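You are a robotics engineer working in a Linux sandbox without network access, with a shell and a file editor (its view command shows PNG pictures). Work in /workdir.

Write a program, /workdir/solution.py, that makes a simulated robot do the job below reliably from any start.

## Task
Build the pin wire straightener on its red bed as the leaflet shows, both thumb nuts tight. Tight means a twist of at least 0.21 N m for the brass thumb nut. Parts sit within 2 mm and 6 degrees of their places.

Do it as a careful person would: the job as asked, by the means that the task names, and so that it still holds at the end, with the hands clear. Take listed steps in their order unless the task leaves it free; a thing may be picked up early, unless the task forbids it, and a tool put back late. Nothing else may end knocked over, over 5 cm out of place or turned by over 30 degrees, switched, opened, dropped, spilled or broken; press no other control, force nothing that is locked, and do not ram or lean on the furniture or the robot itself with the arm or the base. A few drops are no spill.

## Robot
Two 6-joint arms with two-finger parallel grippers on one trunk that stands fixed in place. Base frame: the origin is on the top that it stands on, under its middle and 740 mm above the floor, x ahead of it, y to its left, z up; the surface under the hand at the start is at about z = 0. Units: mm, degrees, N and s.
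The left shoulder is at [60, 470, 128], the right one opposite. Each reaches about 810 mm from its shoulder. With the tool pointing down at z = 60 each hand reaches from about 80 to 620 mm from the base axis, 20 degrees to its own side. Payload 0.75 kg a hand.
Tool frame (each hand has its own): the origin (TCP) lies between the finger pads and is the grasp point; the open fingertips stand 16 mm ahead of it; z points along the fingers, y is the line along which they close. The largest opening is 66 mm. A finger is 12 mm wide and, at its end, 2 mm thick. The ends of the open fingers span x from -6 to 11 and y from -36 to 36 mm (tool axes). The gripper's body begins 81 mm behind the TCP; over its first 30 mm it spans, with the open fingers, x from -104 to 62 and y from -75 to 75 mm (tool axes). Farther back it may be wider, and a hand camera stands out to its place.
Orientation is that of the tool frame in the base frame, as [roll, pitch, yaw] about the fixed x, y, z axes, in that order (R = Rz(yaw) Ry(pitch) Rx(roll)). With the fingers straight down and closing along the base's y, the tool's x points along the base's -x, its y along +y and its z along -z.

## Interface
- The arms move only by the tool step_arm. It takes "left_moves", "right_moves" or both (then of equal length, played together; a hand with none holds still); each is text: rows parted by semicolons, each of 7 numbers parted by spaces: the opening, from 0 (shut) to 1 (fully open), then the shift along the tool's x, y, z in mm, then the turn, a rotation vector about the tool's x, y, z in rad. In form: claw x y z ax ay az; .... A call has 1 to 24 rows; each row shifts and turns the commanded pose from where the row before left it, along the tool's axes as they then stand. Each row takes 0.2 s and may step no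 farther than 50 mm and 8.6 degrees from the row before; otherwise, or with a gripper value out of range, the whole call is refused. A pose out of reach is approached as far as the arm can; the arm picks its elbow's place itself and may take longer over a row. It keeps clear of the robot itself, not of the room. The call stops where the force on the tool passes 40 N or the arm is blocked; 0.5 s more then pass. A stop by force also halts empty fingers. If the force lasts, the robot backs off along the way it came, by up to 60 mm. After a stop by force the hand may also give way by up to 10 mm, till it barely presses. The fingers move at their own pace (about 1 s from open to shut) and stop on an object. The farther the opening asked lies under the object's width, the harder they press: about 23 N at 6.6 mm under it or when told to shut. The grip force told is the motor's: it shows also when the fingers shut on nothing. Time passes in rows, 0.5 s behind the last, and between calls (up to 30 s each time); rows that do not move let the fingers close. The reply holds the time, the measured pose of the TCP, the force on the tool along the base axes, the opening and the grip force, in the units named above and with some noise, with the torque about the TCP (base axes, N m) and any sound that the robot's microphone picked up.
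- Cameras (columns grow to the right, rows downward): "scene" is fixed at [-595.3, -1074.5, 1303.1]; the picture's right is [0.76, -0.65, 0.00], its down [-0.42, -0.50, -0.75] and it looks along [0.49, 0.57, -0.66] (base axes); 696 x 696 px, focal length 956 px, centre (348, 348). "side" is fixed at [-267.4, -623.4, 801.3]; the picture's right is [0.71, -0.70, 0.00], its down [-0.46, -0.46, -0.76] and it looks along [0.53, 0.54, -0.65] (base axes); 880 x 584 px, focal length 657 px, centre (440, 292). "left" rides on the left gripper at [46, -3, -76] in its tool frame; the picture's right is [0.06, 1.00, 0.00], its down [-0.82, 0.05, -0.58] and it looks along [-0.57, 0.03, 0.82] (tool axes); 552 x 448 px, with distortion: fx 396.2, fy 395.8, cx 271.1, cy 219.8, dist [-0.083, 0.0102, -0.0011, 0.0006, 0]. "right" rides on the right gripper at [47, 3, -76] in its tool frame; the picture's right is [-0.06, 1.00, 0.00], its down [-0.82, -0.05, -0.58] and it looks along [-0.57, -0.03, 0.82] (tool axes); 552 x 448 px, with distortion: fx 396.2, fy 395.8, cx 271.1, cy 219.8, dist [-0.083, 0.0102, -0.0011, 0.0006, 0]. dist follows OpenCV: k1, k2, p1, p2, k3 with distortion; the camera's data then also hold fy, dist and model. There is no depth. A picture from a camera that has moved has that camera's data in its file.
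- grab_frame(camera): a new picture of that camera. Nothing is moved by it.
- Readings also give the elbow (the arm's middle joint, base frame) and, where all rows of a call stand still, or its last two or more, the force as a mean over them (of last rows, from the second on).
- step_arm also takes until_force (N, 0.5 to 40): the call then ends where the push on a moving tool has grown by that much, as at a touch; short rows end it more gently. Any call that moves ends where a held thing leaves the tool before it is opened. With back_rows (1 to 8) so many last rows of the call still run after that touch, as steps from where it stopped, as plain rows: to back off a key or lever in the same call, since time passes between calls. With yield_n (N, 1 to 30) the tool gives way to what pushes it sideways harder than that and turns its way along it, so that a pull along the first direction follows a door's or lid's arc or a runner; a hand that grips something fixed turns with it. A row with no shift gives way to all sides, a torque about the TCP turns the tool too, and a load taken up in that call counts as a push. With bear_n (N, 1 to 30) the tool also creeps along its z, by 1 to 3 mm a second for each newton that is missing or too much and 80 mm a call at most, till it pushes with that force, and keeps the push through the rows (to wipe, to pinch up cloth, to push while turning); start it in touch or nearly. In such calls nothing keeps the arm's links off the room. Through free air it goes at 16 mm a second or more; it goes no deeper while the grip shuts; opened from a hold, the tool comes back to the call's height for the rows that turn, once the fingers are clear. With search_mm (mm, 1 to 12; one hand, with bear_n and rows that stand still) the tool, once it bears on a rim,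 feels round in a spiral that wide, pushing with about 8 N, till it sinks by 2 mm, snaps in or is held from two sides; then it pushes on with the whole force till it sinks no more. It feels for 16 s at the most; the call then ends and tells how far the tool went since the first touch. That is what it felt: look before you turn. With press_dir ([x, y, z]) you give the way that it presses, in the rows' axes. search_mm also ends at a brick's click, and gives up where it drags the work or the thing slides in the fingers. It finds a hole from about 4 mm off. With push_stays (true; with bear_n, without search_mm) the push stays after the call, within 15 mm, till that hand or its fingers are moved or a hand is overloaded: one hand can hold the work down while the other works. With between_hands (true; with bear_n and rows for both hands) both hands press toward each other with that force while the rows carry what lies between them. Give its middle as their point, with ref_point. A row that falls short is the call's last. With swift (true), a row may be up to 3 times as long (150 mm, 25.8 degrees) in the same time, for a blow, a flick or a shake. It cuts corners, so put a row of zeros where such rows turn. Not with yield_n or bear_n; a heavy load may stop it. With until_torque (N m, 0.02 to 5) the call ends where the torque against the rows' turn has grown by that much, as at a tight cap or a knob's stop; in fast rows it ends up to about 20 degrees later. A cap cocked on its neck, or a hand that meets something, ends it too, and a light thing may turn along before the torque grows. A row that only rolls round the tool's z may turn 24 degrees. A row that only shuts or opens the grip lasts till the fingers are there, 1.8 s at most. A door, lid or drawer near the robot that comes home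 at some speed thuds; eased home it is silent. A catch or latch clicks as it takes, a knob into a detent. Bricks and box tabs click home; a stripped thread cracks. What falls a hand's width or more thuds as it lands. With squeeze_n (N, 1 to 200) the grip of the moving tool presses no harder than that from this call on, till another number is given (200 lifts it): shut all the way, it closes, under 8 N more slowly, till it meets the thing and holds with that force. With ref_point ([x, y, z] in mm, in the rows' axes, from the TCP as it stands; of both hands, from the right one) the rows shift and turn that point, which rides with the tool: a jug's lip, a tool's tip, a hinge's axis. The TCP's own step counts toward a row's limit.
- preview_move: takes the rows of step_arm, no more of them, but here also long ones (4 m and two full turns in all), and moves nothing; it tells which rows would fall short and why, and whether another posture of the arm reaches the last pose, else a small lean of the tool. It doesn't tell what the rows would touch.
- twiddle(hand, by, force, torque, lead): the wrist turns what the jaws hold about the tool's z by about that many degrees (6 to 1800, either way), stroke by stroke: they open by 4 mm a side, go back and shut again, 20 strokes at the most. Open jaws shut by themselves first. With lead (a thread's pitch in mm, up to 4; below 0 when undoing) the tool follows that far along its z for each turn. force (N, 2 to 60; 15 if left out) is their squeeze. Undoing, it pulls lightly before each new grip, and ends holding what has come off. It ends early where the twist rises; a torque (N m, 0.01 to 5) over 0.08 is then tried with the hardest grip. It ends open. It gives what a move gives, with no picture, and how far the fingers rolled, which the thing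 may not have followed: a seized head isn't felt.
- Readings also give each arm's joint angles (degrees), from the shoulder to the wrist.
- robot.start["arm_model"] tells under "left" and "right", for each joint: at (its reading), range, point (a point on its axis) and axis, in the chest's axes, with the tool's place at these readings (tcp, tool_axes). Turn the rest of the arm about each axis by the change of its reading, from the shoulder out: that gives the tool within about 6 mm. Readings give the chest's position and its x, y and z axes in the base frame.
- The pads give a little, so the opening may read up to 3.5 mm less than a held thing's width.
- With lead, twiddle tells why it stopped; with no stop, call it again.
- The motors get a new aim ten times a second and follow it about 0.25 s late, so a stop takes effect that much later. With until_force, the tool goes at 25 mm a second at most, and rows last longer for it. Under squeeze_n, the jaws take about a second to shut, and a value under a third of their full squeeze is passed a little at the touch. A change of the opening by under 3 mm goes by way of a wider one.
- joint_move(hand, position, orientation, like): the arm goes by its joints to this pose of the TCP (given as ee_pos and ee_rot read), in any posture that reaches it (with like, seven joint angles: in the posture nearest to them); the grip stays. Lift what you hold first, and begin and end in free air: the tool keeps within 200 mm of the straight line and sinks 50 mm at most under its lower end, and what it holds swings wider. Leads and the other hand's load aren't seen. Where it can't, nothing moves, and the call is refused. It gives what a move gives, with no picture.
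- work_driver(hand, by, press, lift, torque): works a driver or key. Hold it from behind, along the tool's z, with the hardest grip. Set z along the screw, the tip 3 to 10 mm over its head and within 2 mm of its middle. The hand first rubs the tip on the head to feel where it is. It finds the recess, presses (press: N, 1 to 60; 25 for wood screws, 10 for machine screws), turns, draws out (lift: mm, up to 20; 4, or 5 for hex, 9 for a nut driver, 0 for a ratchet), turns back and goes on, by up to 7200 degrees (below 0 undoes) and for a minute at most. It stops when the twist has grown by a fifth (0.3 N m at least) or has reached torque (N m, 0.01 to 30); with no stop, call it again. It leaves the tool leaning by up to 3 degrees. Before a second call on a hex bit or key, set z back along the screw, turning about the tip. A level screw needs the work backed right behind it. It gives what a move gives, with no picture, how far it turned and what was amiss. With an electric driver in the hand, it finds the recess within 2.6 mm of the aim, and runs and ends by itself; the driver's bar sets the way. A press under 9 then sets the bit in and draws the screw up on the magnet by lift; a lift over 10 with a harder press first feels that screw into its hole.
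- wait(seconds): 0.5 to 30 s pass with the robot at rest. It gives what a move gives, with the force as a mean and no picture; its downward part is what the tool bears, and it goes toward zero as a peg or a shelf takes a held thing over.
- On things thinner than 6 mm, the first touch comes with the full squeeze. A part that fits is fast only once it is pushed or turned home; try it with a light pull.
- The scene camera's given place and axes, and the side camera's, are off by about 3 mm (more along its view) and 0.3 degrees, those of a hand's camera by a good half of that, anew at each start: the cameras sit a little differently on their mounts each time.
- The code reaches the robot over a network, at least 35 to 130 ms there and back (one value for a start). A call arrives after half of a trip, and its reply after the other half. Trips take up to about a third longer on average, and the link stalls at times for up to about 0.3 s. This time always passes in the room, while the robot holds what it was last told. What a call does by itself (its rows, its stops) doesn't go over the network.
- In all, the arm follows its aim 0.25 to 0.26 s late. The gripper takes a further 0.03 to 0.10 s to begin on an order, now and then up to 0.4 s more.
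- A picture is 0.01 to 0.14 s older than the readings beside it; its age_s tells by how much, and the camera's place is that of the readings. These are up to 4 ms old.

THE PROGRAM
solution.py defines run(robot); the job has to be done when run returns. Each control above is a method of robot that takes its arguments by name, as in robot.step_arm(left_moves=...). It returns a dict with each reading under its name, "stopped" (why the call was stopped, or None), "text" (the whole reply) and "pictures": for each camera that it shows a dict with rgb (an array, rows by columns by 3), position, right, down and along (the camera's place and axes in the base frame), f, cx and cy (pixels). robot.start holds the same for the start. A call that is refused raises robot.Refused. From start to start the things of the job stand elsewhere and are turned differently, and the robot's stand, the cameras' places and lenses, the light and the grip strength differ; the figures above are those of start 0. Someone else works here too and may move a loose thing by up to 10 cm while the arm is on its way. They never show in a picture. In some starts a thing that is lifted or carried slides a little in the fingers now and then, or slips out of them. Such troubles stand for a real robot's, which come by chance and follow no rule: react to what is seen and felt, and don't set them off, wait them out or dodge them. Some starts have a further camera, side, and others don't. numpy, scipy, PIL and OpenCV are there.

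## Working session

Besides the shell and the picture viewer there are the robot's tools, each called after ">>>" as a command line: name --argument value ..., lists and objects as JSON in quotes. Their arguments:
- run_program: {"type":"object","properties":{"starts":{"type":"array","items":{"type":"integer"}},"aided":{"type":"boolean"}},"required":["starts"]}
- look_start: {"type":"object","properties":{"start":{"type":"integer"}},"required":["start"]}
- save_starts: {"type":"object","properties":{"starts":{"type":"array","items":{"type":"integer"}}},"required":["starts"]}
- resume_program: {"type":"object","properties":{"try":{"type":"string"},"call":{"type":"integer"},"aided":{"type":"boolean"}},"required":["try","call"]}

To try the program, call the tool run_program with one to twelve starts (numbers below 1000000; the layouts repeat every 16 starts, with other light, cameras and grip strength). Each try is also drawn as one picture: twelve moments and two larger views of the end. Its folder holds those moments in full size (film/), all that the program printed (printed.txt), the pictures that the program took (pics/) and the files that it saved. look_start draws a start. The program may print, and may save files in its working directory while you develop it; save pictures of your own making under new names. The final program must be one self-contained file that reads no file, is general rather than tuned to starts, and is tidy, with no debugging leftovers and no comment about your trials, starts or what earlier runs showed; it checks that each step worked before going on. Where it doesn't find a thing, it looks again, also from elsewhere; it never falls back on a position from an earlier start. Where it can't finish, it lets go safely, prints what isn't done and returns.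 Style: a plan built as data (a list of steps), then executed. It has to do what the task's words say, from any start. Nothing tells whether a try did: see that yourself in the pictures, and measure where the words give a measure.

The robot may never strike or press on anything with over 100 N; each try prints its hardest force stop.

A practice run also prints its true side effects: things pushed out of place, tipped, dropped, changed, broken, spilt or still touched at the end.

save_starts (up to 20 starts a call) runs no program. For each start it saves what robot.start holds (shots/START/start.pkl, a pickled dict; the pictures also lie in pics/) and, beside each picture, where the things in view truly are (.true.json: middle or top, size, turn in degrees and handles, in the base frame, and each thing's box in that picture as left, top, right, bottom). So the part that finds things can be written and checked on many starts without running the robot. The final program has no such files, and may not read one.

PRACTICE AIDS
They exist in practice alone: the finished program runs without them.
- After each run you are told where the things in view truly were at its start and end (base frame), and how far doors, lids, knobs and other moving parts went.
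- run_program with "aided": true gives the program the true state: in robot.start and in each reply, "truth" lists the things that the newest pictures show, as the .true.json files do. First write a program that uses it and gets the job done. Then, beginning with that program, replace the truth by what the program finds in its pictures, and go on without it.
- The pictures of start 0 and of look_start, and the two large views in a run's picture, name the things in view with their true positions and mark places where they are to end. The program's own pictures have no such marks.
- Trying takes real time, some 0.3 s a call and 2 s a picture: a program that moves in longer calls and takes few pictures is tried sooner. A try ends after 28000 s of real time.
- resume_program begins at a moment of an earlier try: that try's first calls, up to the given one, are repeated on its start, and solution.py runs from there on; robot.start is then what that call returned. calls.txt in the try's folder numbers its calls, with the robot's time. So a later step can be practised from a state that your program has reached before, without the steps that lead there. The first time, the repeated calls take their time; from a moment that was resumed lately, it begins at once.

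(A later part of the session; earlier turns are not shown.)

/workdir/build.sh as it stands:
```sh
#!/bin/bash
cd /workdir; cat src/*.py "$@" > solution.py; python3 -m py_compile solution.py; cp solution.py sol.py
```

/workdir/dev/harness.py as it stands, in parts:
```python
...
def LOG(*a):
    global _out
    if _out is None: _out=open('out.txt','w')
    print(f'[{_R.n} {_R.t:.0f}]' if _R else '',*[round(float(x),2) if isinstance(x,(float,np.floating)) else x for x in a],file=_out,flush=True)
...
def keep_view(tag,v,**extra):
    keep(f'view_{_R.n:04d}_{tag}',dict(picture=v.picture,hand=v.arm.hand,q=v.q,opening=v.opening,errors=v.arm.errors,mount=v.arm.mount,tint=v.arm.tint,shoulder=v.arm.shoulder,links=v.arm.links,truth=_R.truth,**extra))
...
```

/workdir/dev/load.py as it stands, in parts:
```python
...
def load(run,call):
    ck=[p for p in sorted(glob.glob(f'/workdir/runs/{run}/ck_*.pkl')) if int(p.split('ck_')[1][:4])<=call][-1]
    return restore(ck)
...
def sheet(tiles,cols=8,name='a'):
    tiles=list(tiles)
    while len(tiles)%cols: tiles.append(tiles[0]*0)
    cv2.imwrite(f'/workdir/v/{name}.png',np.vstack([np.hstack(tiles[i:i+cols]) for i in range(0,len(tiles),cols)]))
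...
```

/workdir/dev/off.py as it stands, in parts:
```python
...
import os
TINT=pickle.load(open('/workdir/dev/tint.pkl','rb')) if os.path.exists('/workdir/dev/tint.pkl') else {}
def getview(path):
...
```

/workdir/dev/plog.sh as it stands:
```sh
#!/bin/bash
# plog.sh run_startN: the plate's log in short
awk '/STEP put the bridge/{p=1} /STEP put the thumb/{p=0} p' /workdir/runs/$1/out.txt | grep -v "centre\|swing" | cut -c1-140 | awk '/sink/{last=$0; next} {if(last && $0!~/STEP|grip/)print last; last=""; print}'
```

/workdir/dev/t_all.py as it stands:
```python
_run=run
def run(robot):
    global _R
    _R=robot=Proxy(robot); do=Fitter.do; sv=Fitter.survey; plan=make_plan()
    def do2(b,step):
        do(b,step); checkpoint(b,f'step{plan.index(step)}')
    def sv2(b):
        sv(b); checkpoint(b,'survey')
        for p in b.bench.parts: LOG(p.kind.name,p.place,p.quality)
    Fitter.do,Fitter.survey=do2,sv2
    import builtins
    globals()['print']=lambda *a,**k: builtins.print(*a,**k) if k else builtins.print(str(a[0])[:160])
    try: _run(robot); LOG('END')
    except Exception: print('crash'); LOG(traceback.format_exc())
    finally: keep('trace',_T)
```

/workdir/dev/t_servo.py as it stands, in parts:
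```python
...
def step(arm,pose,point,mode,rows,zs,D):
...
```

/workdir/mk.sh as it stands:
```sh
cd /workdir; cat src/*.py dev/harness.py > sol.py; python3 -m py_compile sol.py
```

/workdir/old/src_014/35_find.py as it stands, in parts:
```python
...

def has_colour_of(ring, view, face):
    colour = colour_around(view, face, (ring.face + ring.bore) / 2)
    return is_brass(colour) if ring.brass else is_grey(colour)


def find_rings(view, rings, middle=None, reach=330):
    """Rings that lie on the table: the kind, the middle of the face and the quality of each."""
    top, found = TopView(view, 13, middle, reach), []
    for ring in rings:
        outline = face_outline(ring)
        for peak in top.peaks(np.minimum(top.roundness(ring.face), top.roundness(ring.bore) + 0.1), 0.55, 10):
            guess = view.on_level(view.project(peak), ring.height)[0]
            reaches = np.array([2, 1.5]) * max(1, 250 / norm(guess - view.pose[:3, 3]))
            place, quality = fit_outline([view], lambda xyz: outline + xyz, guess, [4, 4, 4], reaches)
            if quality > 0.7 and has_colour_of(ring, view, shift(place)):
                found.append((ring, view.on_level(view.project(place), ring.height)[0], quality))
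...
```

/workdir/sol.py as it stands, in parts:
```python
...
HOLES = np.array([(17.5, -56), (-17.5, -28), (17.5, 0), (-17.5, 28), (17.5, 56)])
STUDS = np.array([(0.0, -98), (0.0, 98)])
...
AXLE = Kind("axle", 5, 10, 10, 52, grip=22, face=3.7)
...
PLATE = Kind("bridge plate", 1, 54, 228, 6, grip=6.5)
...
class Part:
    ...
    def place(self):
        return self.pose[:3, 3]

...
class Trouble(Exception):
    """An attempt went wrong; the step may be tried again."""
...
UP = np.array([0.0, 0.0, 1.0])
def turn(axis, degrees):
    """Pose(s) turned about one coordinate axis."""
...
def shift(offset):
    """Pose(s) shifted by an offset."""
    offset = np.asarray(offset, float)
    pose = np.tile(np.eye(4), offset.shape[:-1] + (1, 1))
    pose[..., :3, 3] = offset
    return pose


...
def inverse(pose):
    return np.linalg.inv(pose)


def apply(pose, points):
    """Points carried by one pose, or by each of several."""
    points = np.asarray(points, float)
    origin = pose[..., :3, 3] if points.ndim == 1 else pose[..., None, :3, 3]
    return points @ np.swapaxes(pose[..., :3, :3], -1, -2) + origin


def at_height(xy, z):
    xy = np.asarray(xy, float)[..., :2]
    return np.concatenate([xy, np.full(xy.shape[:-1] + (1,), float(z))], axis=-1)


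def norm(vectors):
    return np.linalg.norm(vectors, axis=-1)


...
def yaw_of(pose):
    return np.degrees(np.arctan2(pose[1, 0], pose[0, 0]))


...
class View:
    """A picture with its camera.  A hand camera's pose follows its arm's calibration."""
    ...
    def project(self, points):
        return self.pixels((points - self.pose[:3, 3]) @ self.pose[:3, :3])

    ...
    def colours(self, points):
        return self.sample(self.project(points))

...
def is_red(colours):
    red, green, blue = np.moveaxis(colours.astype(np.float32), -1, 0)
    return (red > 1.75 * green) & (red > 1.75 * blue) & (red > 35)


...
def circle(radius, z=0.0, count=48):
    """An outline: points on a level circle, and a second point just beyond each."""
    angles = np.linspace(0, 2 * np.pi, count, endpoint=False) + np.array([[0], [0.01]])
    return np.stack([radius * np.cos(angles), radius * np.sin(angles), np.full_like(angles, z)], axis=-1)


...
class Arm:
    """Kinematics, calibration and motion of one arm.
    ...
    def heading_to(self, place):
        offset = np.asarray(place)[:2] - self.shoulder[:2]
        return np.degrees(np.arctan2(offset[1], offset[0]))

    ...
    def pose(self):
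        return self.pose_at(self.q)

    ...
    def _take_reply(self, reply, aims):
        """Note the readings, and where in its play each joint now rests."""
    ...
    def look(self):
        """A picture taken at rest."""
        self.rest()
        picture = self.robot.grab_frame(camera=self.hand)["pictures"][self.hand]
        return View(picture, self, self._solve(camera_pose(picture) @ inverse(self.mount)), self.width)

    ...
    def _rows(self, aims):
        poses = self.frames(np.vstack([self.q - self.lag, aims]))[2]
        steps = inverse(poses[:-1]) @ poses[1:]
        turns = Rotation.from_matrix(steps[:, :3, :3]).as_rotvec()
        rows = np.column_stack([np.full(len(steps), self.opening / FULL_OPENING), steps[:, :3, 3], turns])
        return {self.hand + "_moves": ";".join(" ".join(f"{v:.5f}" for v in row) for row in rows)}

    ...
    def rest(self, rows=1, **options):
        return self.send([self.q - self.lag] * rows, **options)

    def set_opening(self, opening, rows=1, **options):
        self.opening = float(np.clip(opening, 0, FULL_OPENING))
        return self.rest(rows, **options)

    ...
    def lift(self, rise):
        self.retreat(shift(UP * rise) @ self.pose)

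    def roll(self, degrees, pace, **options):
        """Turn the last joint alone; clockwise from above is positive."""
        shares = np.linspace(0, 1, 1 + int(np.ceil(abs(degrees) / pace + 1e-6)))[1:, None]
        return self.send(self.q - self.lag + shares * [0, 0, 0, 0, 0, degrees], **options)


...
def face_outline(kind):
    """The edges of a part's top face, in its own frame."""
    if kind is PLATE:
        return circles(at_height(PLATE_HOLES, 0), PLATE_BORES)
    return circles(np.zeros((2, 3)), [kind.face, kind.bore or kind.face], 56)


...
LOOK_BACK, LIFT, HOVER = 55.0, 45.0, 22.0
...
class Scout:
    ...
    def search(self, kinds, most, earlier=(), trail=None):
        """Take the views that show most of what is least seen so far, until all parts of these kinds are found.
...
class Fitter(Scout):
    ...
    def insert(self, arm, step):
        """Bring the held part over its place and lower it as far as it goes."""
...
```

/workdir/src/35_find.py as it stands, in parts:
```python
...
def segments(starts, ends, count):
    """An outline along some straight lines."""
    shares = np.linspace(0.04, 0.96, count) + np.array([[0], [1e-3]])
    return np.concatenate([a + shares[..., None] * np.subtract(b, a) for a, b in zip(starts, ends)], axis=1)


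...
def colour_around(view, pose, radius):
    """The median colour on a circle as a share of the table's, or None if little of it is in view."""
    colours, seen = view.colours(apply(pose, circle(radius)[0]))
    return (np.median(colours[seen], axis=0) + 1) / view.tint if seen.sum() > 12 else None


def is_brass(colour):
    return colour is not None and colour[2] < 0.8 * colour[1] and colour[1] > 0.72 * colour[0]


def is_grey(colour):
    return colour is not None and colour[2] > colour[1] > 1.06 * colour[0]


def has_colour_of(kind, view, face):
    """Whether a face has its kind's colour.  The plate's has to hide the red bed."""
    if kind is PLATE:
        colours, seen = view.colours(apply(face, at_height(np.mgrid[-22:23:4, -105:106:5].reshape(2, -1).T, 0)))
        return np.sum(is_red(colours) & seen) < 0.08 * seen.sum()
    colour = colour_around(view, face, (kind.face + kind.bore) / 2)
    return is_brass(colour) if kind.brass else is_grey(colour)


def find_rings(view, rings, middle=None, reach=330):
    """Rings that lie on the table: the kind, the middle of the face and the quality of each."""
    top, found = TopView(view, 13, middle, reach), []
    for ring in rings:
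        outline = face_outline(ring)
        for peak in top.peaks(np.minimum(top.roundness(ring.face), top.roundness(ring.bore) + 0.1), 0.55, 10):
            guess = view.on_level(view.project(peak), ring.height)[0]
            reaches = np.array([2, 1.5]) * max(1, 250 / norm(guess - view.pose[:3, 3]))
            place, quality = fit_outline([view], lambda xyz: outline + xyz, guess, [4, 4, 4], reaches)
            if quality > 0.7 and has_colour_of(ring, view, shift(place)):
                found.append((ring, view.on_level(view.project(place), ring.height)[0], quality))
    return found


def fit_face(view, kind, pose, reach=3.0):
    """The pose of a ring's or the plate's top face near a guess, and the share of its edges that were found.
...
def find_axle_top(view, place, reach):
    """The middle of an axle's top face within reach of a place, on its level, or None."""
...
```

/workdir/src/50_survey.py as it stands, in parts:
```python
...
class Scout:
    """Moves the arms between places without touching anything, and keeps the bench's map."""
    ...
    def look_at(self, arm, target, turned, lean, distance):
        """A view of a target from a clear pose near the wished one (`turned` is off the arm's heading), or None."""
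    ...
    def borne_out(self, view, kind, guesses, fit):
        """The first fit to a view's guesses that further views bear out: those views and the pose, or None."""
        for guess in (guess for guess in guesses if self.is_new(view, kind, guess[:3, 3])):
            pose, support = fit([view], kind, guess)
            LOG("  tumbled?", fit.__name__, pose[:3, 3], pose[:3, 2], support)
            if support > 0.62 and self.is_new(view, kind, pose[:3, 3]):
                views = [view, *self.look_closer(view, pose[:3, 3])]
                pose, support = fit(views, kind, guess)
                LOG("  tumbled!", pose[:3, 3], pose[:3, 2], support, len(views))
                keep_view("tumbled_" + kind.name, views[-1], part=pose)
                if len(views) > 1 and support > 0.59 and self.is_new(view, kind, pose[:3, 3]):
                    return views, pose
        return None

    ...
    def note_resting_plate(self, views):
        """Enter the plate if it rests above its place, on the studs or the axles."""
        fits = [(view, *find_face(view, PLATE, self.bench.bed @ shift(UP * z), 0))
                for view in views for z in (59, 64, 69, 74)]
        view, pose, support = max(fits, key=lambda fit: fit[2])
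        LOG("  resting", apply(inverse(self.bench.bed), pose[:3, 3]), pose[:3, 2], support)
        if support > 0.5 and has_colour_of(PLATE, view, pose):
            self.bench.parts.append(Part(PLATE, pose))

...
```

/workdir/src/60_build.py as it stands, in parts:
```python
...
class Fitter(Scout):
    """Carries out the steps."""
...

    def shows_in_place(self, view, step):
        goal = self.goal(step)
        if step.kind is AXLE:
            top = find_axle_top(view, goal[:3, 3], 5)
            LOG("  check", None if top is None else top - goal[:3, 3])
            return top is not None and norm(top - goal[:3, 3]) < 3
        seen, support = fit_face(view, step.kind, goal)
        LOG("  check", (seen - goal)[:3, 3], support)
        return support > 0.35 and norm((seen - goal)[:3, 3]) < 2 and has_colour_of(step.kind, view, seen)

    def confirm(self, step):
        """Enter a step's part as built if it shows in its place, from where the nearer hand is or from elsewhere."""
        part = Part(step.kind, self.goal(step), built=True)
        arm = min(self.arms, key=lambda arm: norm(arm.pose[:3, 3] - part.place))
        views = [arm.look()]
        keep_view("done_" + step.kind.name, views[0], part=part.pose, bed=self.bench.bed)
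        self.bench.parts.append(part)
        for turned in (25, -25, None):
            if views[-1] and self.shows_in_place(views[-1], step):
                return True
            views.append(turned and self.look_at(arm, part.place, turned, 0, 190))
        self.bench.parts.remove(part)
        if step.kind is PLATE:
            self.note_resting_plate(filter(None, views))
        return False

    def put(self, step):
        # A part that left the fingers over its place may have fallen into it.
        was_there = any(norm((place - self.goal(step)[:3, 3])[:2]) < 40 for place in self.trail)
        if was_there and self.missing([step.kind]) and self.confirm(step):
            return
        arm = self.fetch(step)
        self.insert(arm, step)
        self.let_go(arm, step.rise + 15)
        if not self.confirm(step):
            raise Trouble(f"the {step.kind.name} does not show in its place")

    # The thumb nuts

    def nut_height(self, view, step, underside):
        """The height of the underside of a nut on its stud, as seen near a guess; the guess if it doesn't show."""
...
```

```bash
cd /workdir && ./mk.sh && cat >> dev/load.py <<'E'
_F=[]
def kept(p):
    """the View of a view_*.pkl, and its extras"""
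    import copy
    if not _F: _F.append(load('030_start157',700))
    v=pickle.load(open(p,'rb')); arm=copy.copy(_F[0].arms[v['hand']=='right'])
    for k in('errors','mount','shoulder','links'): setattr(arm,k,v[k])
    arm.tint=v.get('tint',np.array([1.22,1,.77]))
    return View(v['picture'],arm,v['q'],v['opening']),v
E
cat > /tmp/dn.py <<'E'
import sys; sys.path.insert(0,'/workdir/dev')
from load import *
T=[]
for p in sorted(glob.glob('/workdir/runs/030_start*/view_*done_bridge*')):
    v,x=kept(p); t=v.picture['rgb'][...,::-1].copy()
    for q in v.project(apply(x['part'],face_outline(PLATE)[0][::2])): cv2.circle(t,tuple(int(c) for c in q),1,(0,255,0),-1)
    t=cv2.resize(t[:,110:440],(264,358),interpolation=cv2.INTER_AREA); cv2.putText(t,p.split('start')[1][:13],(3,13),0,.5,(0,255,255),1); T.append(t)
sheet(T,7); print(len(T), len(glob.glob('/workdir/runs/0*_start*/view_*done_bridge*')))
E
python3 /tmp/dn.py
```

```text
12 92
```

View /workdir/v/a.png

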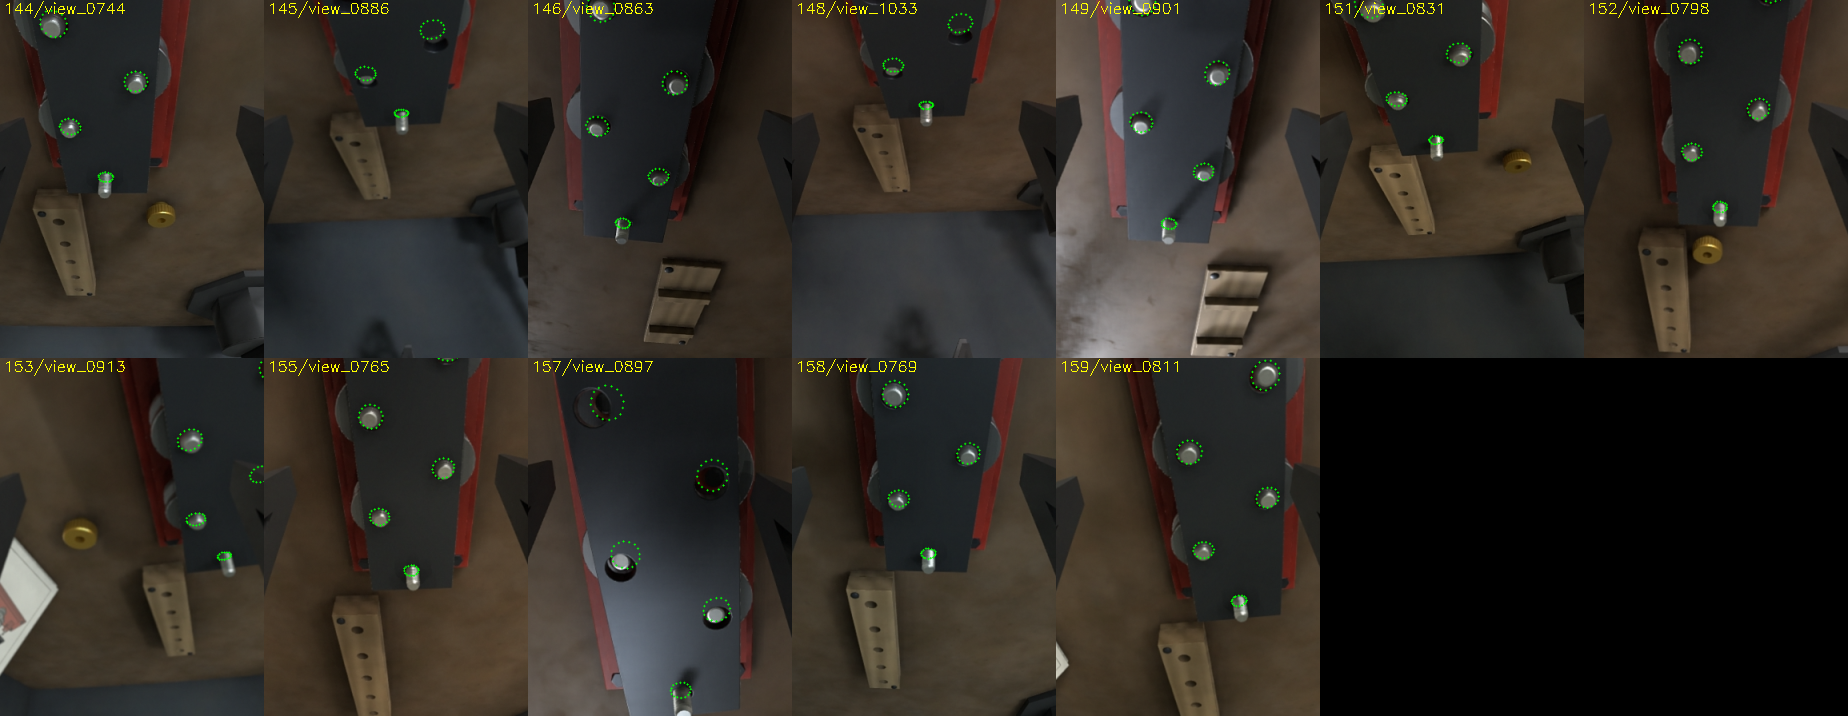

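```bash
cd /workdir && grep -n "def find_axle_top\b\|def find_axle_top(" -A24 src/35_find.py | cut -d- -f2-; grep -n "def fit_outline" -A40 src/*.py | cut -d- -f3-; cat > /tmp/dn2.py <<'E'
import sys; sys.path.insert(0,'/workdir/dev')
from load import *
from multiprocessing import Pool
def one(p):
    try: v,x=kept(p)
    except Exception as e: return None
    goal=x['part']; bed=goal@shift(-UP*54)
    seen,s=fit_face(v,PLATE,goal)
    ends=lambda P:apply(inverse(goal)@P,at_height(STUDS,0))[:,2]
    fits=[fit_face(v,PLATE,goal@shift(UP*z)@turn('x',pt),4) for z in(5,10,15,20) for pt in(0,-3,3,-6,6)]
    fits=[f for f in fits if np.abs(ends(f[0])).max()>5]
    P,s2=max(fits,key=lambda f:f[1])
    tips=apply(bed,at_height(HOLES,58)); out=''
    for t in tips:
        vis=v.colours(circle(6.5)[0]+t)[1].all()
        top=find_axle_top(v,t,5) if vis else None
        out+='-' if not vis else 'x' if top is None else str(min(9,int(norm(top-t))))
    return p.split('runs/')[1][:22],round(s,2),round(s2,2),ends(P).round(0),round(yaw_of(inverse(goal)@P),1),out
if __name__=='__main__':
    R=[r for r in Pool(6).map(one,sorted(glob.glob('/workdir/runs/0*_start*/view_*done_bridge*'))) if r]
    R.sort(key=lambda r:r[1]-r[2])
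    for r in R[:22]: print(*r)
    print(' '.join(r[-1] for r in R[22:])); print(min(r[1] for r in R[22:]))
E
time python3 /tmp/dn2.py
```

```text
278:def find_axle_top(view, place, reach):
    """The middle of an axle's top face within reach of a place, on its level, or None."""
    top = TopView(view, place[2], place, reach + 10, 0.6)
    peaks = [peak for peak in top.peaks(top.pale_disc(AXLE.face), 0.12, 20)
             if norm(peak - place) < reach and is_grey(colour_around(view, shift(peak), 2))]
    if not peaks:
        return None
    # The rim's highlight is cut off at the face's own shade, so that it doesn't pull the middle aside.
    top = TopView(view, place[2], peaks[0], 10, 0.2)
    spokes = norm(top.grid - peaks[0])
    shade = np.median(top.paleness[spokes < 2])
    kernel = (np.clip((AXLE.face - spokes) / 0.4, -1, 1) * (spokes < AXLE.face * 2 ** 0.5))[20:-20, 20:-20]
    kernel[kernel != 0] -= kernel[kernel != 0].mean()
    score = cv2.filter2D(np.clip(top.paleness - shade, -0.5, -0.05), -1, kernel)
    return top.grid[spokes < 3][score[spokes < 3].argmax()]


def locate_axle_top(view, others, spot):
    """Where two other views agree that a standing axle's top is, which a view shows at a spot; or None."""
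    best, least = None, 2.0
    for z in np.arange(AXLE.height - 2, AXLE.height + RACK_TOP + 3):
        tops = [find_axle_top(other, view.on_level(view.project(spot), z)[0], 5) for other in others]
        if all(top is not None for top in tops) and norm(tops[0] - tops[1]) < least:
            best, least = np.mean(tops, axis=0), norm(tops[0] - tops[1])
    return best
src/15_view.py:134:def fit_outline(views, outline_at, guess, spread, reaches=(5, 3, 2)):
    """Fit the parameters of an outline to the edges in some views.

    Gives the parameters and the share of the visible outline that lies on an edge.
    """
    guess = best = np.array(guess, float)
    for reach in reaches:
        edges = [find_edges(view, outline_at(best), reach) for view in views]

        def misses(values):
            points = outline_at(values)[0]
            return np.concatenate([((view.project(points) - pixels) * normals).sum(axis=1)[found]
                                   for view, (pixels, normals, found, _) in zip(views, edges)])

        for _ in range(3):
            miss = misses(best)
            slopes = np.column_stack([(misses(best + step) - miss) / 1e-3 for step in np.diag(spread) * 1e-3])
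            weights = 1 / (1 + (miss / (0.25 * reach)) ** 2) ** 2
            hessian = (slopes.T * weights) @ slopes + np.eye(len(best))
            best = best - spread * np.linalg.solve(hessian, slopes.T @ (weights * miss) + (best - guess) / spread)
    visible = sum(seen.sum() for *_, seen in edges)
    scale = views[0].focal[0] / norm(outline_at(best)[0].mean(axis=0) - views[0].pose[:3, 3])
    return best, (np.abs(misses(best)) < max(0.9, 0.45 * scale)).sum() / max(visible, 0.4 * len(edges[0][3]))


015_start50/view_0812_ 0.19 0.85 [20.  1.] -1.1 --xx0
030_start148/view_1033 0.36 0.82 [20.  1.] 0.3 ---x0
030_start145/view_0886 0.41 0.82 [20.  1.] -0.7 ---x0
030_start157/view_0897 0.4 0.79 [ 1. 23.] 1.4 12xx-
021_start108/view_0739 0.52 0.59 [9. 1.] 0.1 --110
015_start52/view_0826_ 0.56 0.6 [10.  1.] -0.3 --000
011_start17/view_0903_ 0.59 0.6 [10.  0.] -0.0 --100
015_start50/view_0857_ 0.08 0.09 [25.  5.] 0.3 -----
015_start49/view_0829_ 0.47 0.47 [10.  1.] -0.4 --101
015_start50/view_0907_ 0.0 0.0 [10. -0.] -0.0 -----
015_start50/view_0957_ 0.0 0.0 [10. -0.] -0.0 -----
015_start50/view_1007_ 0.0 0.0 [10. -0.] -0.0 -----
015_start50/view_1057_ 0.0 0.0 [10. -0.] -0.0 -----
015_start50/view_1107_ 0.0 0.0 [10. -0.] -0.0 -----
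026_start83/view_1013_ 0.49 0.49 [10. -1.] 0.3 --100
026_start89/view_1221_ 0.56 0.56 [10.  1.] -0.4 --000
015_start56/view_1685_ 0.56 0.55 [10.  1.] -0.5 -011x
016_start78/view_0847_ 0.68 0.67 [9. 1.] -0.2 --000
016_start77/view_0868_ 0.61 0.59 [ 1. 10.] -0.3 000--
014_start34/view_0801_ 0.59 0.56 [10.  0.] 0.4 ---01
021_start111/view_0744 0.57 0.54 [10.  0.] 0.3 --011
021_start112/view_0768 0.51 0.48 [10.  0.] -0.1 --000
--010 --000 ---00 --000 --001 --110 --010 --010 --110 --000 --000 --000 --000 --000 --000 --100 --xxx --110 --0-0 001-- 111-- --110 --100 -0112 --000 100-- --000 --001 --000 011-- 001-- 110-- --002 --100 --100 --000 --021 --100 --000 100-- 000-- 01--- 100-- --000 -0000 --000 -0011 --010 --110 000-- --000 --005 --xxx --xxx -0101 --000 --000 --000 --100 010-- --000 -0-00 111-- 000-- --111 000-- --000 -1110 --000 001--
0.47
real	0m21.611s
user	0m42.254s
sys	0m0.191s
```

```bash
cd /workdir && sed -n 1,178p src/40_bench.py; grep -n "def find_plate_holes" -A16 src/35_find.py | cut -d- -f2-; grep -n "def match_pattern" -A26 src/35_find.py | cut -d- -f2-; grep -n "def is_red" -A5 src/*.py | cut -d- -f3-; sed -n 262,286p src/50_survey.py; sed -n 76,132p src/15_view.py
```

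```text
# ---------------------------------------------------------------------------------------
# What stands on the table, and how far a hand keeps from it
# ---------------------------------------------------------------------------------------

class Solid:
    """A box with rounded upright edges, given by the pose of the middle of its top."""

    def __init__(self, top, size, rounding=0.0):
        self.to_local = inverse(top @ shift([0, 0, -size[2] / 2]))
        self.half, self.rounding = np.array(size) / 2 - [rounding, rounding, 0], rounding
        self.top = top[2, 3] if top[2, 2] > 0.999 else np.inf

    def distance(self, points):
        def beyond(a, b):
            return np.hypot(np.maximum(a, 0), np.maximum(b, 0)) + np.minimum(np.maximum(a, b), 0)

        x, y, z = np.moveaxis(np.abs(apply(self.to_local, points)) - self.half, -1, 0)
        return beyond(beyond(x, y) - self.rounding, z)


def block(frame, x, y, top, width, length, rounding=0.0):
    """A solid that stands on the table."""
    return Solid(frame @ shift([x, y, top]), [width, length, top + 50], rounding)


def pillar(frame, x, y, top, radius):
    return block(frame, x, y, top, 2 * radius, 2 * radius, radius)


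def slope(frame, foot, head, thickness, width):
    """A solid that leans from its foot (x, z) to its head (x, z)."""
    run, rise = np.subtract(head, foot)
    top = frame @ shift([head[0], 0, head[1]]) @ turn("y", np.degrees(np.arctan2(run, rise)))
    return Solid(top, [thickness, width, np.hypot(run, rise)])


def box_points(low, high, counts):
    return np.array(list(itertools.product(*map(np.linspace, low, high, counts))))


HAND_BODY = np.vstack([box_points((-32, -75, -111), (32, 75, -81), (3, 7, 2)),
                       box_points((-110, -25, -140), (-45, 25, -81), (3, 3, 2)),
                       box_points((-25, -40, -225), (25, 40, -140), (2, 3, 3)),
                       box_points((33, -15, -95), (62, 15, -63), (2, 2, 2))])


def hand_points(opening, held=None):
    """Points on the hand and on what it holds, in the tool's frame."""
    fingers = finger_points(opening, [0, 5, 10, 16, 23, 32, 45, 62, 80], (-5.0, 10.5))
    points = [fingers.reshape(-1, 3), HAND_BODY]
    if held is not None:
        half = np.array([held.kind.width, held.kind.length, 0]) / 2
        points.append(apply(held.pose, box_points(-half - UP * held.kind.height, half, (2, 7, 2))))
    return np.vstack(points)


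class Bench:
    """The places of the bed, the leaflet, the rack, the plate's stand and the parts."""

    def __init__(self, shoulders):
        self.shoulders = shoulders
        self.bed = self.leaflet = self.rack = self.stand = None
        self.parts = []

    def loose(self, kind):
        return [part for part in self.parts if part.kind is kind and not part.built]

    def built(self, kind):
        return [part for part in self.parts if part.kind is kind and part.built]

    def in_work_area(self, points, margin=0.0):
        x, y = np.moveaxis(np.asarray(points)[..., :2] - self.bed[:2, 3], -1, 0)
        return (x < WORK_DEPTH - margin) & (y < WORK_LEFT - margin) & (y > WORK_RIGHT + margin)

    def under_leaflet(self, place):
        """Whether a place lies under or behind the leaflet, as its drawings of the parts seem to."""
        x, y, _ = apply(inverse(self.leaflet), place)
        return x > 8 and abs(y) < LEAFLET_WIDTH / 2

    def on_fixture(self, place):
        """Whether a place lies on the bed, the rack or the plate's stand, or under the leaflet."""
        areas = [(self.bed, 47, 139), (self.rack, 20, 106), (self.stand, 27, 88)]
        return self.under_leaflet(place) or any(np.all(np.abs(apply(inverse(frame), place)[:2]) < half)
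                                                for frame, *half in areas if frame is not None)

    def fixtures(self):
        """The solids that stay where they are: the robot's own, the leaflet, the bounds, the bed and the holders."""
        base, bed, width = np.eye(4), self.bed, LEAFLET_WIDTH + 16
        solids = [pillar(base, 0, 0, 58, 51), pillar(base, 0, 0, 95, 40), slope(base, (0, 60), (-160, 600), 44, 60),
                  slope(self.leaflet, (0, 0), (LEAFLET_SETBACK, LEAFLET_HEIGHT), 16, width),
                  slope(self.leaflet, (LEAFLET_DEPTH, 0), (LEAFLET_SETBACK - 20, LEAFLET_HEIGHT - 40), 30, width)]
        for x, y, _ in self.shoulders:
            solids += [pillar(base, x, y, 90, 68), Solid(shift([x, y, 200]), [196, 196, 110], 98)]
        if bed is not None:
            area = shift(bed[:3, 3])
            solids += [block(area, WORK_DEPTH + 100, 0, 900, 200, 3000),
                       block(area, 0, WORK_LEFT + 100, 900, 3000, 200),
                       block(area, 0, WORK_RIGHT - 200, 105, 400, 400),
                       block(bed, 0, 0, 11, 94, 278), block(bed, 0, 0, BED_TOP, 80, 228)]
            for x, y in STUDS:
                solids += [block(bed, x, y, POST_TOP, 28, 20), pillar(bed, x, y, STUD_TOP, 4)]
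        if self.rack is not None:
            solids.append(block(self.rack, 0, 0, RACK_TOP, 40, 212))
        if self.stand is not None:
            solids.append(block(self.stand, 0, 0, 8, 58, 178))
        return solids

    def solids(self, without=None):
        solids = self.fixtures()
        for part in self.parts:
            if part is not without:
                size = [part.kind.width, part.kind.length, part.kind.height]
                solids.append(Solid(part.pose, size, 0.0 if part.kind is PLATE else part.kind.width / 2))
        return solids

    def room_at(self, place):
        return min(solid.distance(place) for solid in self.solids())


def clearance(arm, q, points, solids, cap):
    """For each row of joint angles, how far the arm and the points on its hand keep from the solids, up to `cap`."""
    elbow, wrist, _ = (frame[:, :3, 3] for frame in arm.frames(q))
    tools = arm.pose_at(q)
    places = np.concatenate([apply(tools, points), np.linspace(elbow, wrist, 5, axis=1)], axis=1).astype(np.float32)
    radii = np.append(np.zeros(len(points)), [62, 50, 45, 45, 45])
    middles = places.mean(axis=1)
    spans = (norm(places - middles[:, None]) + radii).max(axis=1)
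    nearest = np.full(len(q), float(cap))
    for solid in solids:
        rows = solid.distance(middles) - spans < nearest
        columns = (places[..., 2].min(axis=0) - radii < solid.top + cap)
        if rows.any() and columns.any():
            gaps = solid.distance(places[rows][:, columns]) - radii[columns]
            nearest[rows] = np.minimum(nearest[rows], gaps.min(axis=1))
    return nearest


# ---------------------------------------------------------------------------------------
# Choosing how to hold a part
# ---------------------------------------------------------------------------------------

LOOK_BACK, LIFT, HOVER = 55.0, 45.0, 22.0
PICK_GAP = 12.0  # how much wider than a part the fingers open
SLACK = 2.5  # how much larger than life the map's solids and the hand's outline may be
TIP = np.array([3.0, 0.0, FINGER_TIP])
SWING = np.linspace(-40, 50, 10)  # leans that make a quarter turn with the hand clear of the table
HEAVY_REACH = 555.0  # how far out the middle of the hand may be for the shoulder to lift the plate


def span(kind, held):
    """How far a part keeps the fingers apart when it has this pose in the tool's frame."""
    return kind.height if abs(held[1, 2]) > 0.9 else kind.width


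def pick_opening(part, held):
    return span(part.kind, held) + (8.0 if part.tumbled and part.kind in RINGS else PICK_GAP)


def release_opening(kind, held):
    return span(kind, held) + (5.0 if kind is ROLLER else PICK_GAP)


def held_pose(part, lean, spin=0.0):
    """Where a part is to sit in the tool's frame: its grip on the middle of the pads."""
    grip = min(part.kind.grip, 0.6 * part.kind.height) if part.tumbled else part.kind.grip
    dip = max(np.sin(np.radians(lean)) * (corner - TIP[0]) for corner in (-2, 10))
    # Slanting fingertips that only came as far as a ring's axis would squeeze it out.
    past = 5 * np.sin(np.radians(lean)) * (part.kind in RINGS)
    return shift(TIP) @ turn("y", lean - 180) @ shift([-past, 0, grip - dip]) @ turn("z", spin)


@dataclass
class Stance:
    """How an arm stands when the part that it holds is at a pose."""
    arm: Arm
    held: np.ndarray  # the part in the tool's frame
    spin: float  # how far a round part is turned about its axis
    cost: float = 0.0
318:def find_plate_holes(view, z):
    """Places of what looks like a hole of the bridge plate, if its face is at the height z."""
    top = TopView(view, z)
    return [spot for spot in top.peaks(top.roundness(5.2), 0.5, 20) if is_grey(colour_around(view, shift(spot), 8))]


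def find_leaflet(views):
    """The pose of the middle of the leaflet's foot edge: the large pale sheet that leans back."""
    slope = np.hypot(LEAFLET_SETBACK, LEAFLET_HEIGHT)
    shades = [np.log(cv2.morphologyEx(view.image.min(axis=2), cv2.MORPH_CLOSE, np.ones((7, 7))) + np.float32(20))
              for view in views]

    def border(margin):
        across, up = LEAFLET_WIDTH / 2 + margin, np.array([-margin, slope + margin]) / slope
        corners = [(share * LEAFLET_SETBACK, side * across, share * LEAFLET_HEIGHT)
                   for share, side in zip(up[[0, 0, 1, 1]], (-1, 1, 1, -1))]
        return segments(np.array(corners), np.roll(corners, -1, 0), 7)[0]
255:def match_pattern(spots, pattern, tolerance):
    """The pose (x, y, yaw) that lays most points of a pattern on spots, and how many it lays there."""
    spots, pattern = spots[:, :2] @ [1, 1j], pattern @ [1, 1j]
    best, most = None, 0
    for i, j in itertools.combinations(range(len(pattern)), 2):
        spins = (spots[None] - spots[:, None]) / (pattern[j] - pattern[i])
        for a, b in np.argwhere(np.abs(np.abs(spins) - 1) * abs(pattern[j] - pattern[i]) < tolerance):
            spin = spins[a, b] / abs(spins[a, b])
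            origin = (spots[a] + spots[b] - spin * (pattern[i] + pattern[j])) / 2
            gaps = np.abs(origin + spin * pattern - spots[:, None]).min(axis=0)
            score = np.sum((gaps < tolerance) * (1 - 0.1 * gaps / tolerance))
            if score > most:
                best, most = np.array([origin.real, origin.imag, np.degrees(np.angle(spin))]), score
    return best, int(np.ceil(most))


def find_axle_tops(view, z):
    """Places of what looks like the top of an axle at the height z."""
    top = TopView(view, z)
    return [spot for spot in top.peaks(top.roundness(4.5) * (top.pale_disc(AXLE.face) > 0.12), 0.5, 30)
            if is_grey(colour_around(view, shift(spot), 2))]


def find_axle_top(view, place, reach):
    """The middle of an axle's top face within reach of a place, on its level, or None."""
    top = TopView(view, place[2], place, reach + 10, 0.6)
    peaks = [peak for peak in top.peaks(top.pale_disc(AXLE.face), 0.12, 20)
src/15_view.py:100:def is_red(colours):
    red, green, blue = np.moveaxis(colours.astype(np.float32), -1, 0)
    return (red > 1.75 * green) & (red > 1.75 * blue) & (red > 35)


def table_tint(views, bed):
            if self.missing([kind]):
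                note(view, kind)

    def note_pattern(self, view, find, z, pattern, needed):
        """Add a view's spots on a level to those that its arm has seen; gives the pattern's pose if enough shows.

        Where the new spots make up a good part of the pattern, the arm has a look or two at all of it.
        """
        spots = self.spots.setdefault((view.arm.hand, z), [])
        _, before = match_pattern(np.reshape(spots, (-1, 3)), pattern, 3.5)
        for spot in find(view, z):
            if self.bench.in_work_area(spot):
                spots[:] = [other for other in spots[-60:] if norm(other - spot) > 4] + [spot]
        pose, count = match_pattern(np.reshape(spots, (-1, 3)), pattern, 3.5)
        if count >= needed:
            return flat_pose(*pose)
        for turned in (0, 60) if count > max(before, needed - 3) else ():
            LOG("  partial", z, pose, count)
            whole = self.look_at(view.arm, at_height(pose, z), turned, 0, 290)
            found = whole and self.note_pattern(whole, find, z, pattern, needed)
            if found is not None:
                return found
        return None

    def note_rack(self, view):
    def sample(self, pixels, image=None):
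        """Colours at pixels, and whether each is in the picture and clear of the fingers."""
        image = self.image.astype(np.float32) if image is None else image
        shape = np.shape(pixels)[:-1]
        grid = np.clip(np.reshape(pixels, (shape[0], -1, 2)), -9, 9999).astype(np.float32)
        colours = cv2.remap(image, grid, None, cv2.INTER_LINEAR)
        seen = cv2.remap(self.clear, grid, None, cv2.INTER_LINEAR) == 255
        return colours.reshape(shape + image.shape[2:]), seen.reshape(shape)

    def shows(self, poses, points):
        """How well this camera would show each point from each of some poses, from 0 to 1."""
        local = apply(inverse(poses), points)
        _, seen = self.sample(self.pixels(local), self.clear)
        return seen * (local[..., 2] > 50) * np.clip((520 - norm(local)) / 170, 0, 1)

    def colours(self, points):
        return self.sample(self.project(points))

    def tones(self, points):
        """Like colours, as logarithms of their shares of the table's."""
        colours, seen = self.colours(points)
        return np.log((colours + 6) / self.tint), seen


def is_red(colours):
    red, green, blue = np.moveaxis(colours.astype(np.float32), -1, 0)
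    return (red > 1.75 * green) & (red > 1.75 * blue) & (red > 35)


def table_tint(views, bed):
    """The colour that the table around the bed has in some views of one camera."""
    grid = apply(bed, at_height(np.mgrid[-200:160:10, -250:251:10].reshape(2, -1).T, 0))
    samples = [view.colours(grid) for view in views]
    colours = np.vstack([colours[seen & ~is_red(colours)] + 1 for colours, seen in samples])
    return np.median(colours / colours[:, 1:2], axis=0) if len(colours) else np.ones(3)


def circle(radius, z=0.0, count=48):
    """An outline: points on a level circle, and a second point just beyond each."""
    angles = np.linspace(0, 2 * np.pi, count, endpoint=False) + np.array([[0], [0.01]])
    return np.stack([radius * np.cos(angles), radius * np.sin(angles), np.full_like(angles, z)], axis=-1)


def find_edges(view, outline, reach):
    """The strongest edge within `reach` pixels across each point of an outline."""
    pixels, beyond = view.project(outline)
    normals = (beyond - pixels)[:, ::-1] * [1, -1]
    normals /= norm(normals)[:, None] + 1e-12
    offsets = np.arange(-reach - 1, reach + 1.01, 0.5)
    colours, seen = view.sample(pixels[:, None] + offsets[:, None] * normals[:, None])
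    slope = norm(colours[:, 2:] - colours[:, :-2])
    peak, rows = slope[:, 1:-1].argmax(axis=1) + 1, np.arange(len(pixels))
    before, top, after = (slope[rows, peak + i] for i in (-1, 0, 1))
    offset = offsets[peak + 1] + 0.25 * (before - after) / np.minimum(before - 2 * top + after, -1e-6)
    seen = seen.all(axis=1)
    return pixels + offset[:, None] * normals, normals, seen & (top > 3) & (top >= np.maximum(before, after)), seen
```

```bash
cd /workdir && python3 - <<'E'
# natural slips: time since the grip, and in which move
import glob,re
for d in sorted(glob.glob('/workdir/runs/0*_start*/out.txt')):
    L=open(d).read().split('\n'); tg=None; what=''
    for i,l in enumerate(L):
        m=re.match(r'\[(\d+) (\d+)\]',l)
        if not m: continue
        if 'grip True' in l: tg=(int(m[1]),int(m[2])); sw=False
        if 'STEP' in l: what=l.split('STEP')[1][9:20]
        if 'swing' in l: sw=True
        if 'left the tool' in l and '>' in l and tg and not any('INJECT' in x for x in L[i:i+4]):
            print(d.split('/')[-2],what,'calls',int(m[1])-tg[0],'s',int(m[2])-tg[1],'swing' if sw else 'lift',re.search(r'row \d+',l)[0])
E
```

```text
014_start34 t (17.5, 56 calls 4 s 7 swing row 17
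014_start36 t (17.5, 0) calls 4 s 5 swing row 9
014_start36 t (-17.5, - calls 4 s 6 swing row 10
014_start36 late at (0, calls 104 s 81 swing row 1
014_start36 late at (0, calls 105 s 82 swing row 1
014_start42 t at (0, -9 calls 3 s 4 lift row 7
015_start48 spacer at ( calls 4 s 6 swing row 10
015_start48 roller at ( calls 3 s 3 lift row 7
015_start50 bridge plat calls 84 s 74 swing row 5
015_start51 roller at ( calls 4 s 6 swing row 10
015_start52 spacer at ( calls 4 s 6 swing row 12
015_start53 thumb nut a calls 4 s 6 swing row 10
015_start53 thumb nut a calls 3 s 3 lift row 7
015_start54 bridge plat calls 27 s 37 swing row 1
015_start55 bridge plat calls 8 s 10 swing row 1
015_start56 roller at ( calls 4 s 9 swing row 24
016_start72 axle at (17 calls 4 s 6 swing row 11
016_start74 roller at ( calls 4 s 5 swing row 7
018_start80 spacer at ( calls 4 s 5 swing row 11
018_start80 roller at ( calls 4 s 6 swing row 11
018_start86 roller at ( calls 4 s 6 swing row 9
018_start86 roller at ( calls 3 s 4 lift row 7
018_start88 thumb nut a calls 3 s 3 lift row 7
018_start89 thumb nut a calls 150 s 187 swing row 1
018_start89 thumb nut a calls 177 s 214 swing row 2
019_start109 thumb nut a calls 24 s 30 swing row 7
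019_start98 thumb nut a calls 4 s 6 swing row 10
020_start103 thumb nut a calls 4 s 6 swing row 9
022_start111 thumb nut a calls 3 s 3 lift row 7
024_start91 roller at ( calls 4 s 7 swing row 14
024_start91 roller at ( calls 4 s 5 swing row 9
024_start94 roller at ( calls 3 s 3 lift row 7
025_start82 roller at ( calls 4 s 6 swing row 12
025_start82 roller at ( calls 5 s 12 swing row 16
025_start82 thumb nut a calls 3 s 3 lift row 7
025_start82 thumb nut a calls 105 s 140 swing row 2
025_start83 axle at (17 calls 3 s 3 lift row 7
025_start86 thumb nut a calls 4 s 6 swing row 8
025_start88 spacer at ( calls 4 s 6 swing row 10
026_start82 spacer at ( calls 4 s 5 swing row 8
026_start83 bridge plat calls 4 s 7 swing row 12
026_start95 axle at (-1 calls 4 s 4 swing row 3
027_start83 bridge plat calls 3 s 4 lift row 7
027_start84 roller at ( calls 4 s 6 swing row 9
027_start91 roller at ( calls 4 s 7 swing row 12
027_start91 thumb nut a calls 4 s 5 swing row 9
027_start96 axle at (17 calls 13 s 13 swing row 1
027_start96 roller at ( calls 4 s 6 swing row 10
030_start146 roller at ( calls 4 s 6 swing row 10
030_start148 roller at ( calls 3 s 3 lift row 7
030_start153 roller at ( calls 4 s 6 swing row 11
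030_start157 bridge plat calls 143 s 120 swing row 1
```

```bash
cd /workdir && dev/plog.sh 026_start83 | head -24; grep -n "STEP put the bridge" -A16 runs/026_start83/out.txt | grep swing | head -3; python3 - <<'E'
import pickle,numpy as np,sys
sys.path.insert(0,'/workdir/dev')
from load import *
# how far had the tool come from the pick when a part slipped
import re
for d in sorted(glob.glob('/workdir/runs/0[23]*_start*/out.txt')):
    L=open(d).read().split('\n'); p0=None; nat=False
    for i,l in enumerate(L):
        if '  sight' in l: p0=np.array(re.findall(r'\[([-\d. ]+)\]',l)[-1].split(),float); nat=False
        if 'left the tool' in l and '>' in l: nat=True
        if 'INJECT' in l: nat=False
        if 'SLIP' in l and nat:
            p=np.array(re.findall(r'\[([-\d. ]+)\]',l)[-1].split(),float); print((int(norm((p-p0)[:2])),int(p[2]-p0[2])),end=' ')
E
```

```text
[948 1126] STEP put the bridge plate at (0, 0) on the bed [ 403.95 -330.02   24.  ] 13.29 ('right', 5, 0, 0) None
[951 1130]   sight bridge plate [ 403.95 -330.02   24.  ] [ 404.06 -329.64   23.53] 0.89
[960 1140]   grip True 53.9 22.5 [-0.44  0.5   1.39]
[962 1141]   in hand [-0.02  0.44 -0.55] 0.91
[964 1147]     > step_arm {} :: stopped in row 12 (right hand): the held thing left the tool; the commanded pose is now the measured one
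[964 1147]     SOUND heard: thud ['heard']
[964 1147] TROUBLE the arm was stopped in row 12 (right hand): the held thing left the tool; the commanded pose is now the measured one
[965 1148]   SLIP bridge plate [ 410.72 -197.17  134.45]
[968 1153]  search right [ 407.93 -376.83  235.  ] 40.3 []
[968 1153] STEP put the bridge plate at (0, 0) on the bed [ 413.08 -288.56   24.  ] 13.2 ('right', 5, 0, 0) None
[971 1156]   sight bridge plate [ 413.08 -288.56   24.  ] [ 412.88 -287.01   23.64] 0.9
[980 1166]   grip True 53.9 22.1 [-0.4   0.15  0.47]
[982 1167]   in hand [-0.12  0.18  0.16] 0.93
[986 1175]   hover [ 0.19  0.29 -0.92] [ 0.59 -0.01  0.04] 0.87
[986 1175]   ends [88.91 92.17]
[1002 1190]    sink [-0.4  -1.11  0.22] [1.1, -0.1, -3.6]
[1004 1191]   hover [-0.11  0.12  0.08] [-0.09  0.   -0.05] 0.81
[1004 1191]   ends [61.42 59.78]
[1009 1196]    sink [ 0.08 -0.26 -0.17] [-1.4, -2.7, 1.5]
[1013 1200]   check [-0.52  0.39 -0.1 ] 0.49
778-[948 1126]   swing right [ 403.95 -333.26   89.6 ] 0 0.0 25.0
789-[963 1144]   swing right [335.03 -37.65 106.  ] 2 -0.9 25.0
797-[968 1153]   swing right [ 413.08 -291.81   89.6 ] 0 0.0 25.0
(158, 105) (153, 108) (6, 47) (75, 52) (136, 46) (10, 49) (25, 60) (7, 107) (215, 114) (119, 94) (132, 110) (10, 44) (3, 59) (111, 115) (256, 105) (76, 61) (185, 22) (109, 110) (92, 90) (2, 48) (66, 59) (227, 74) 
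```

```bash
cd /workdir && python3 - <<'E'
p='src/60_build.py'; s=open(p).read()
a=s.index('    def shows_in_place(self'); b=s.index('    def put(self, step)')
s=s[:a]+'''    def shows_in_place(self, view, step):
        goal = self.goal(step)
        if step.kind is AXLE:
            top = find_axle_top(view, goal[:3, 3], 5)
            LOG("  check", None if top is None else top - goal[:3, 3])
            return top is not None and norm(top - goal[:3, 3]) < 3
        seen, support = fit_face(view, step.kind, goal)
        LOG("  check", (seen - goal)[:3, 3], support, has_colour_of(step.kind, view, seen))
        return support > 0.35 and norm((seen - goal)[:3, 3]) < 2 and (
            covers_bed(view, goal, 2.5) if step.kind is PLATE else has_colour_of(step.kind, view, seen))

    def views_of(self, part):
        """Views of a part on the bed by the nearer hand, one after another; None where it doesn't get there."""
        arm = min(self.arms, key=lambda arm: norm(arm.pose[:3, 3] - part.place))
        if part.kind is PLATE:
            # Either end may have stayed high, and both show only from across the bed.
            beyond = apply(part.pose, [45, 0, 0])
            across = yaw_of(part.pose) - arm.heading_to(beyond)
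            if norm(arm.pose[:3, 3] - part.place) < LIFT:
                arm.lift(LIFT)
            yield from (self.look_at(arm, beyond, across + turned, 20, 240) for turned in (0, 12, -12))
        else:
            yield arm.look()
            yield from (self.look_at(arm, part.place, turned, 0, 190) for turned in (25, -25))

    def confirm(self, step):
        """Enter a step's part as built if it shows in its place."""
        part, views = Part(step.kind, self.goal(step), built=True), []
        self.bench.parts.append(part)
        for view in filter(None, self.views_of(part)):
            keep_view("done_" + step.kind.name, view, part=part.pose, bed=self.bench.bed)
            if self.shows_in_place(view, step):
                return True
            views.append(view)
        self.bench.parts.remove(part)
        if step.kind is PLATE and views:
            self.note_resting_plate(views)
        return False

'''+s[b:]
s=s.replace(", support, has_colour_of(step.kind, view, seen))\n        return support > 0.35",", support)\n        return support > 0.35")
open(p,'w').write(s)
p='src/35_find.py'; s=open(p).read()
a=s.index('def has_colour_of'); b=s.index('def find_rings')
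s=s[:a]+'''def has_colour_of(ring, view, face):
    colour = colour_around(view, face, (ring.face + ring.bore) / 2)
    return is_brass(colour) if ring.brass else is_grey(colour)


def covers_bed(view, plate, inset):
    """Whether the plate at a pose shows almost whole, with none of the bed's red this far inside its lower rim."""
    half = np.array([PLATE.width, PLATE.length]) / 2 - inset
    corners = at_height(half * [(1, 1), (-1, 1), (-1, -1), (1, -1)], -PLATE.height)
    colours, seen = view.colours(apply(plate, segments(corners, np.roll(corners, 1, 0), 80)[0]))
    LOG("  covers", seen.mean(), np.sum(is_red(colours) & seen))
    return seen.mean() > 0.8 and np.sum(is_red(colours) & seen) < 5


'''+s[b:]
open(p,'w').write(s)
p='src/50_survey.py'; s=open(p).read()
s=s.replace("support > 0.5 and has_colour_of(PLATE, view, pose)","support > 0.5 and covers_bed(view, pose, 5)")
open(p,'w').write(s)
E
grep -n "has_colour_of" src/*.py | cut -c1-150
cat > dev/t_plate2.py <<'E'
# dev only: the plate is dropped in its first carry, and then let go while it hangs on a stud
_k=int(os.getcwd().split('start')[-1]); _lp=Fitter.lower_plate; _first=[True]; _guide=guide
def _lp2(b,arm,step,seat):
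    if not _first[0]: return _lp(b,arm,step,seat)
    _first[0]=False; mode=_k%2; LOG('INJECT hang',mode)
    pivot=shift([0,98*(1 if mode else -1),0])
    globals()['guide']=lambda held,seat,aside=(0,0):_guide(held,seat@pivot@turn('z',(0.9 if mode else 1.2)*(-1)**(_k//2))@inverse(pivot))
    ease=arm.ease
    def ease2(*a):
        ease(*a); raise Trouble('injected let-go')
    arm.ease=ease2
    try: return _lp(b,arm,step,seat)
    finally: globals()['guide']=_guide; del arm.ease
Fitter.lower_plate=_lp2
_send=Arm.send; _swing=Scout.swing; _in=[False]; _armed=[_DROP]
def _swing2(b,arm,pose):
    _in[0]=True
    try: return _swing(b,arm,pose)
    finally: _in[0]=False
def _send2(a,aims,**o):
    if not(_armed[0] and _in[0] and a.held and a.held.kind is PLATE and len(aims)>=5): return _send(a,aims,**o)
    _armed[0]=False; aims=np.array(aims)[:24]; k=3+_k%8; part=aims[:k+4]
    (key,text),=a._rows(part).items(); rows=[r.split() for r in text.split(';')]
    for r in rows[k:]: r[0]='1'
    a._take_reply(a.robot.step_arm(**{key:';'.join(map(' '.join,rows))}),part); a.set_opening(0); a.rest(2)
    LOG('INJECT',a.held.kind.name,k,len(aims),a.pose[:3,3],a.width); a.reply['stopped']='injected'
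    a.robot.grab_frame(camera='scene'); LOG('TRUTH',[t for t in a.robot.truth or [] if 'bridge' in t['name']]); return a.reply
Arm.send,Scout.swing=_send2,_swing2
if _QUICK:
    _plan=make_plan
    def make_plan(): return [s for s in _plan() if s.kind is PLATE]
E
echo "_DROP=_QUICK=True" > /tmp/flags.py; ./build.sh dev/harness.py dev/t_all.py /tmp/flags.py dev/t_plate2.py
```

```text
src/35_find.py:80:def has_colour_of(ring, view, face):
src/35_find.py:103:            if quality > 0.7 and has_colour_of(ring, view, shift(place)):
src/35_find.py:146:    return [face for face in faces if has_colour_of(ring, view, face)]
src/60_build.py:418:            covers_bed(view, goal, 2.5) if step.kind is PLATE else has_colour_of(step.kind, view, seen))
```

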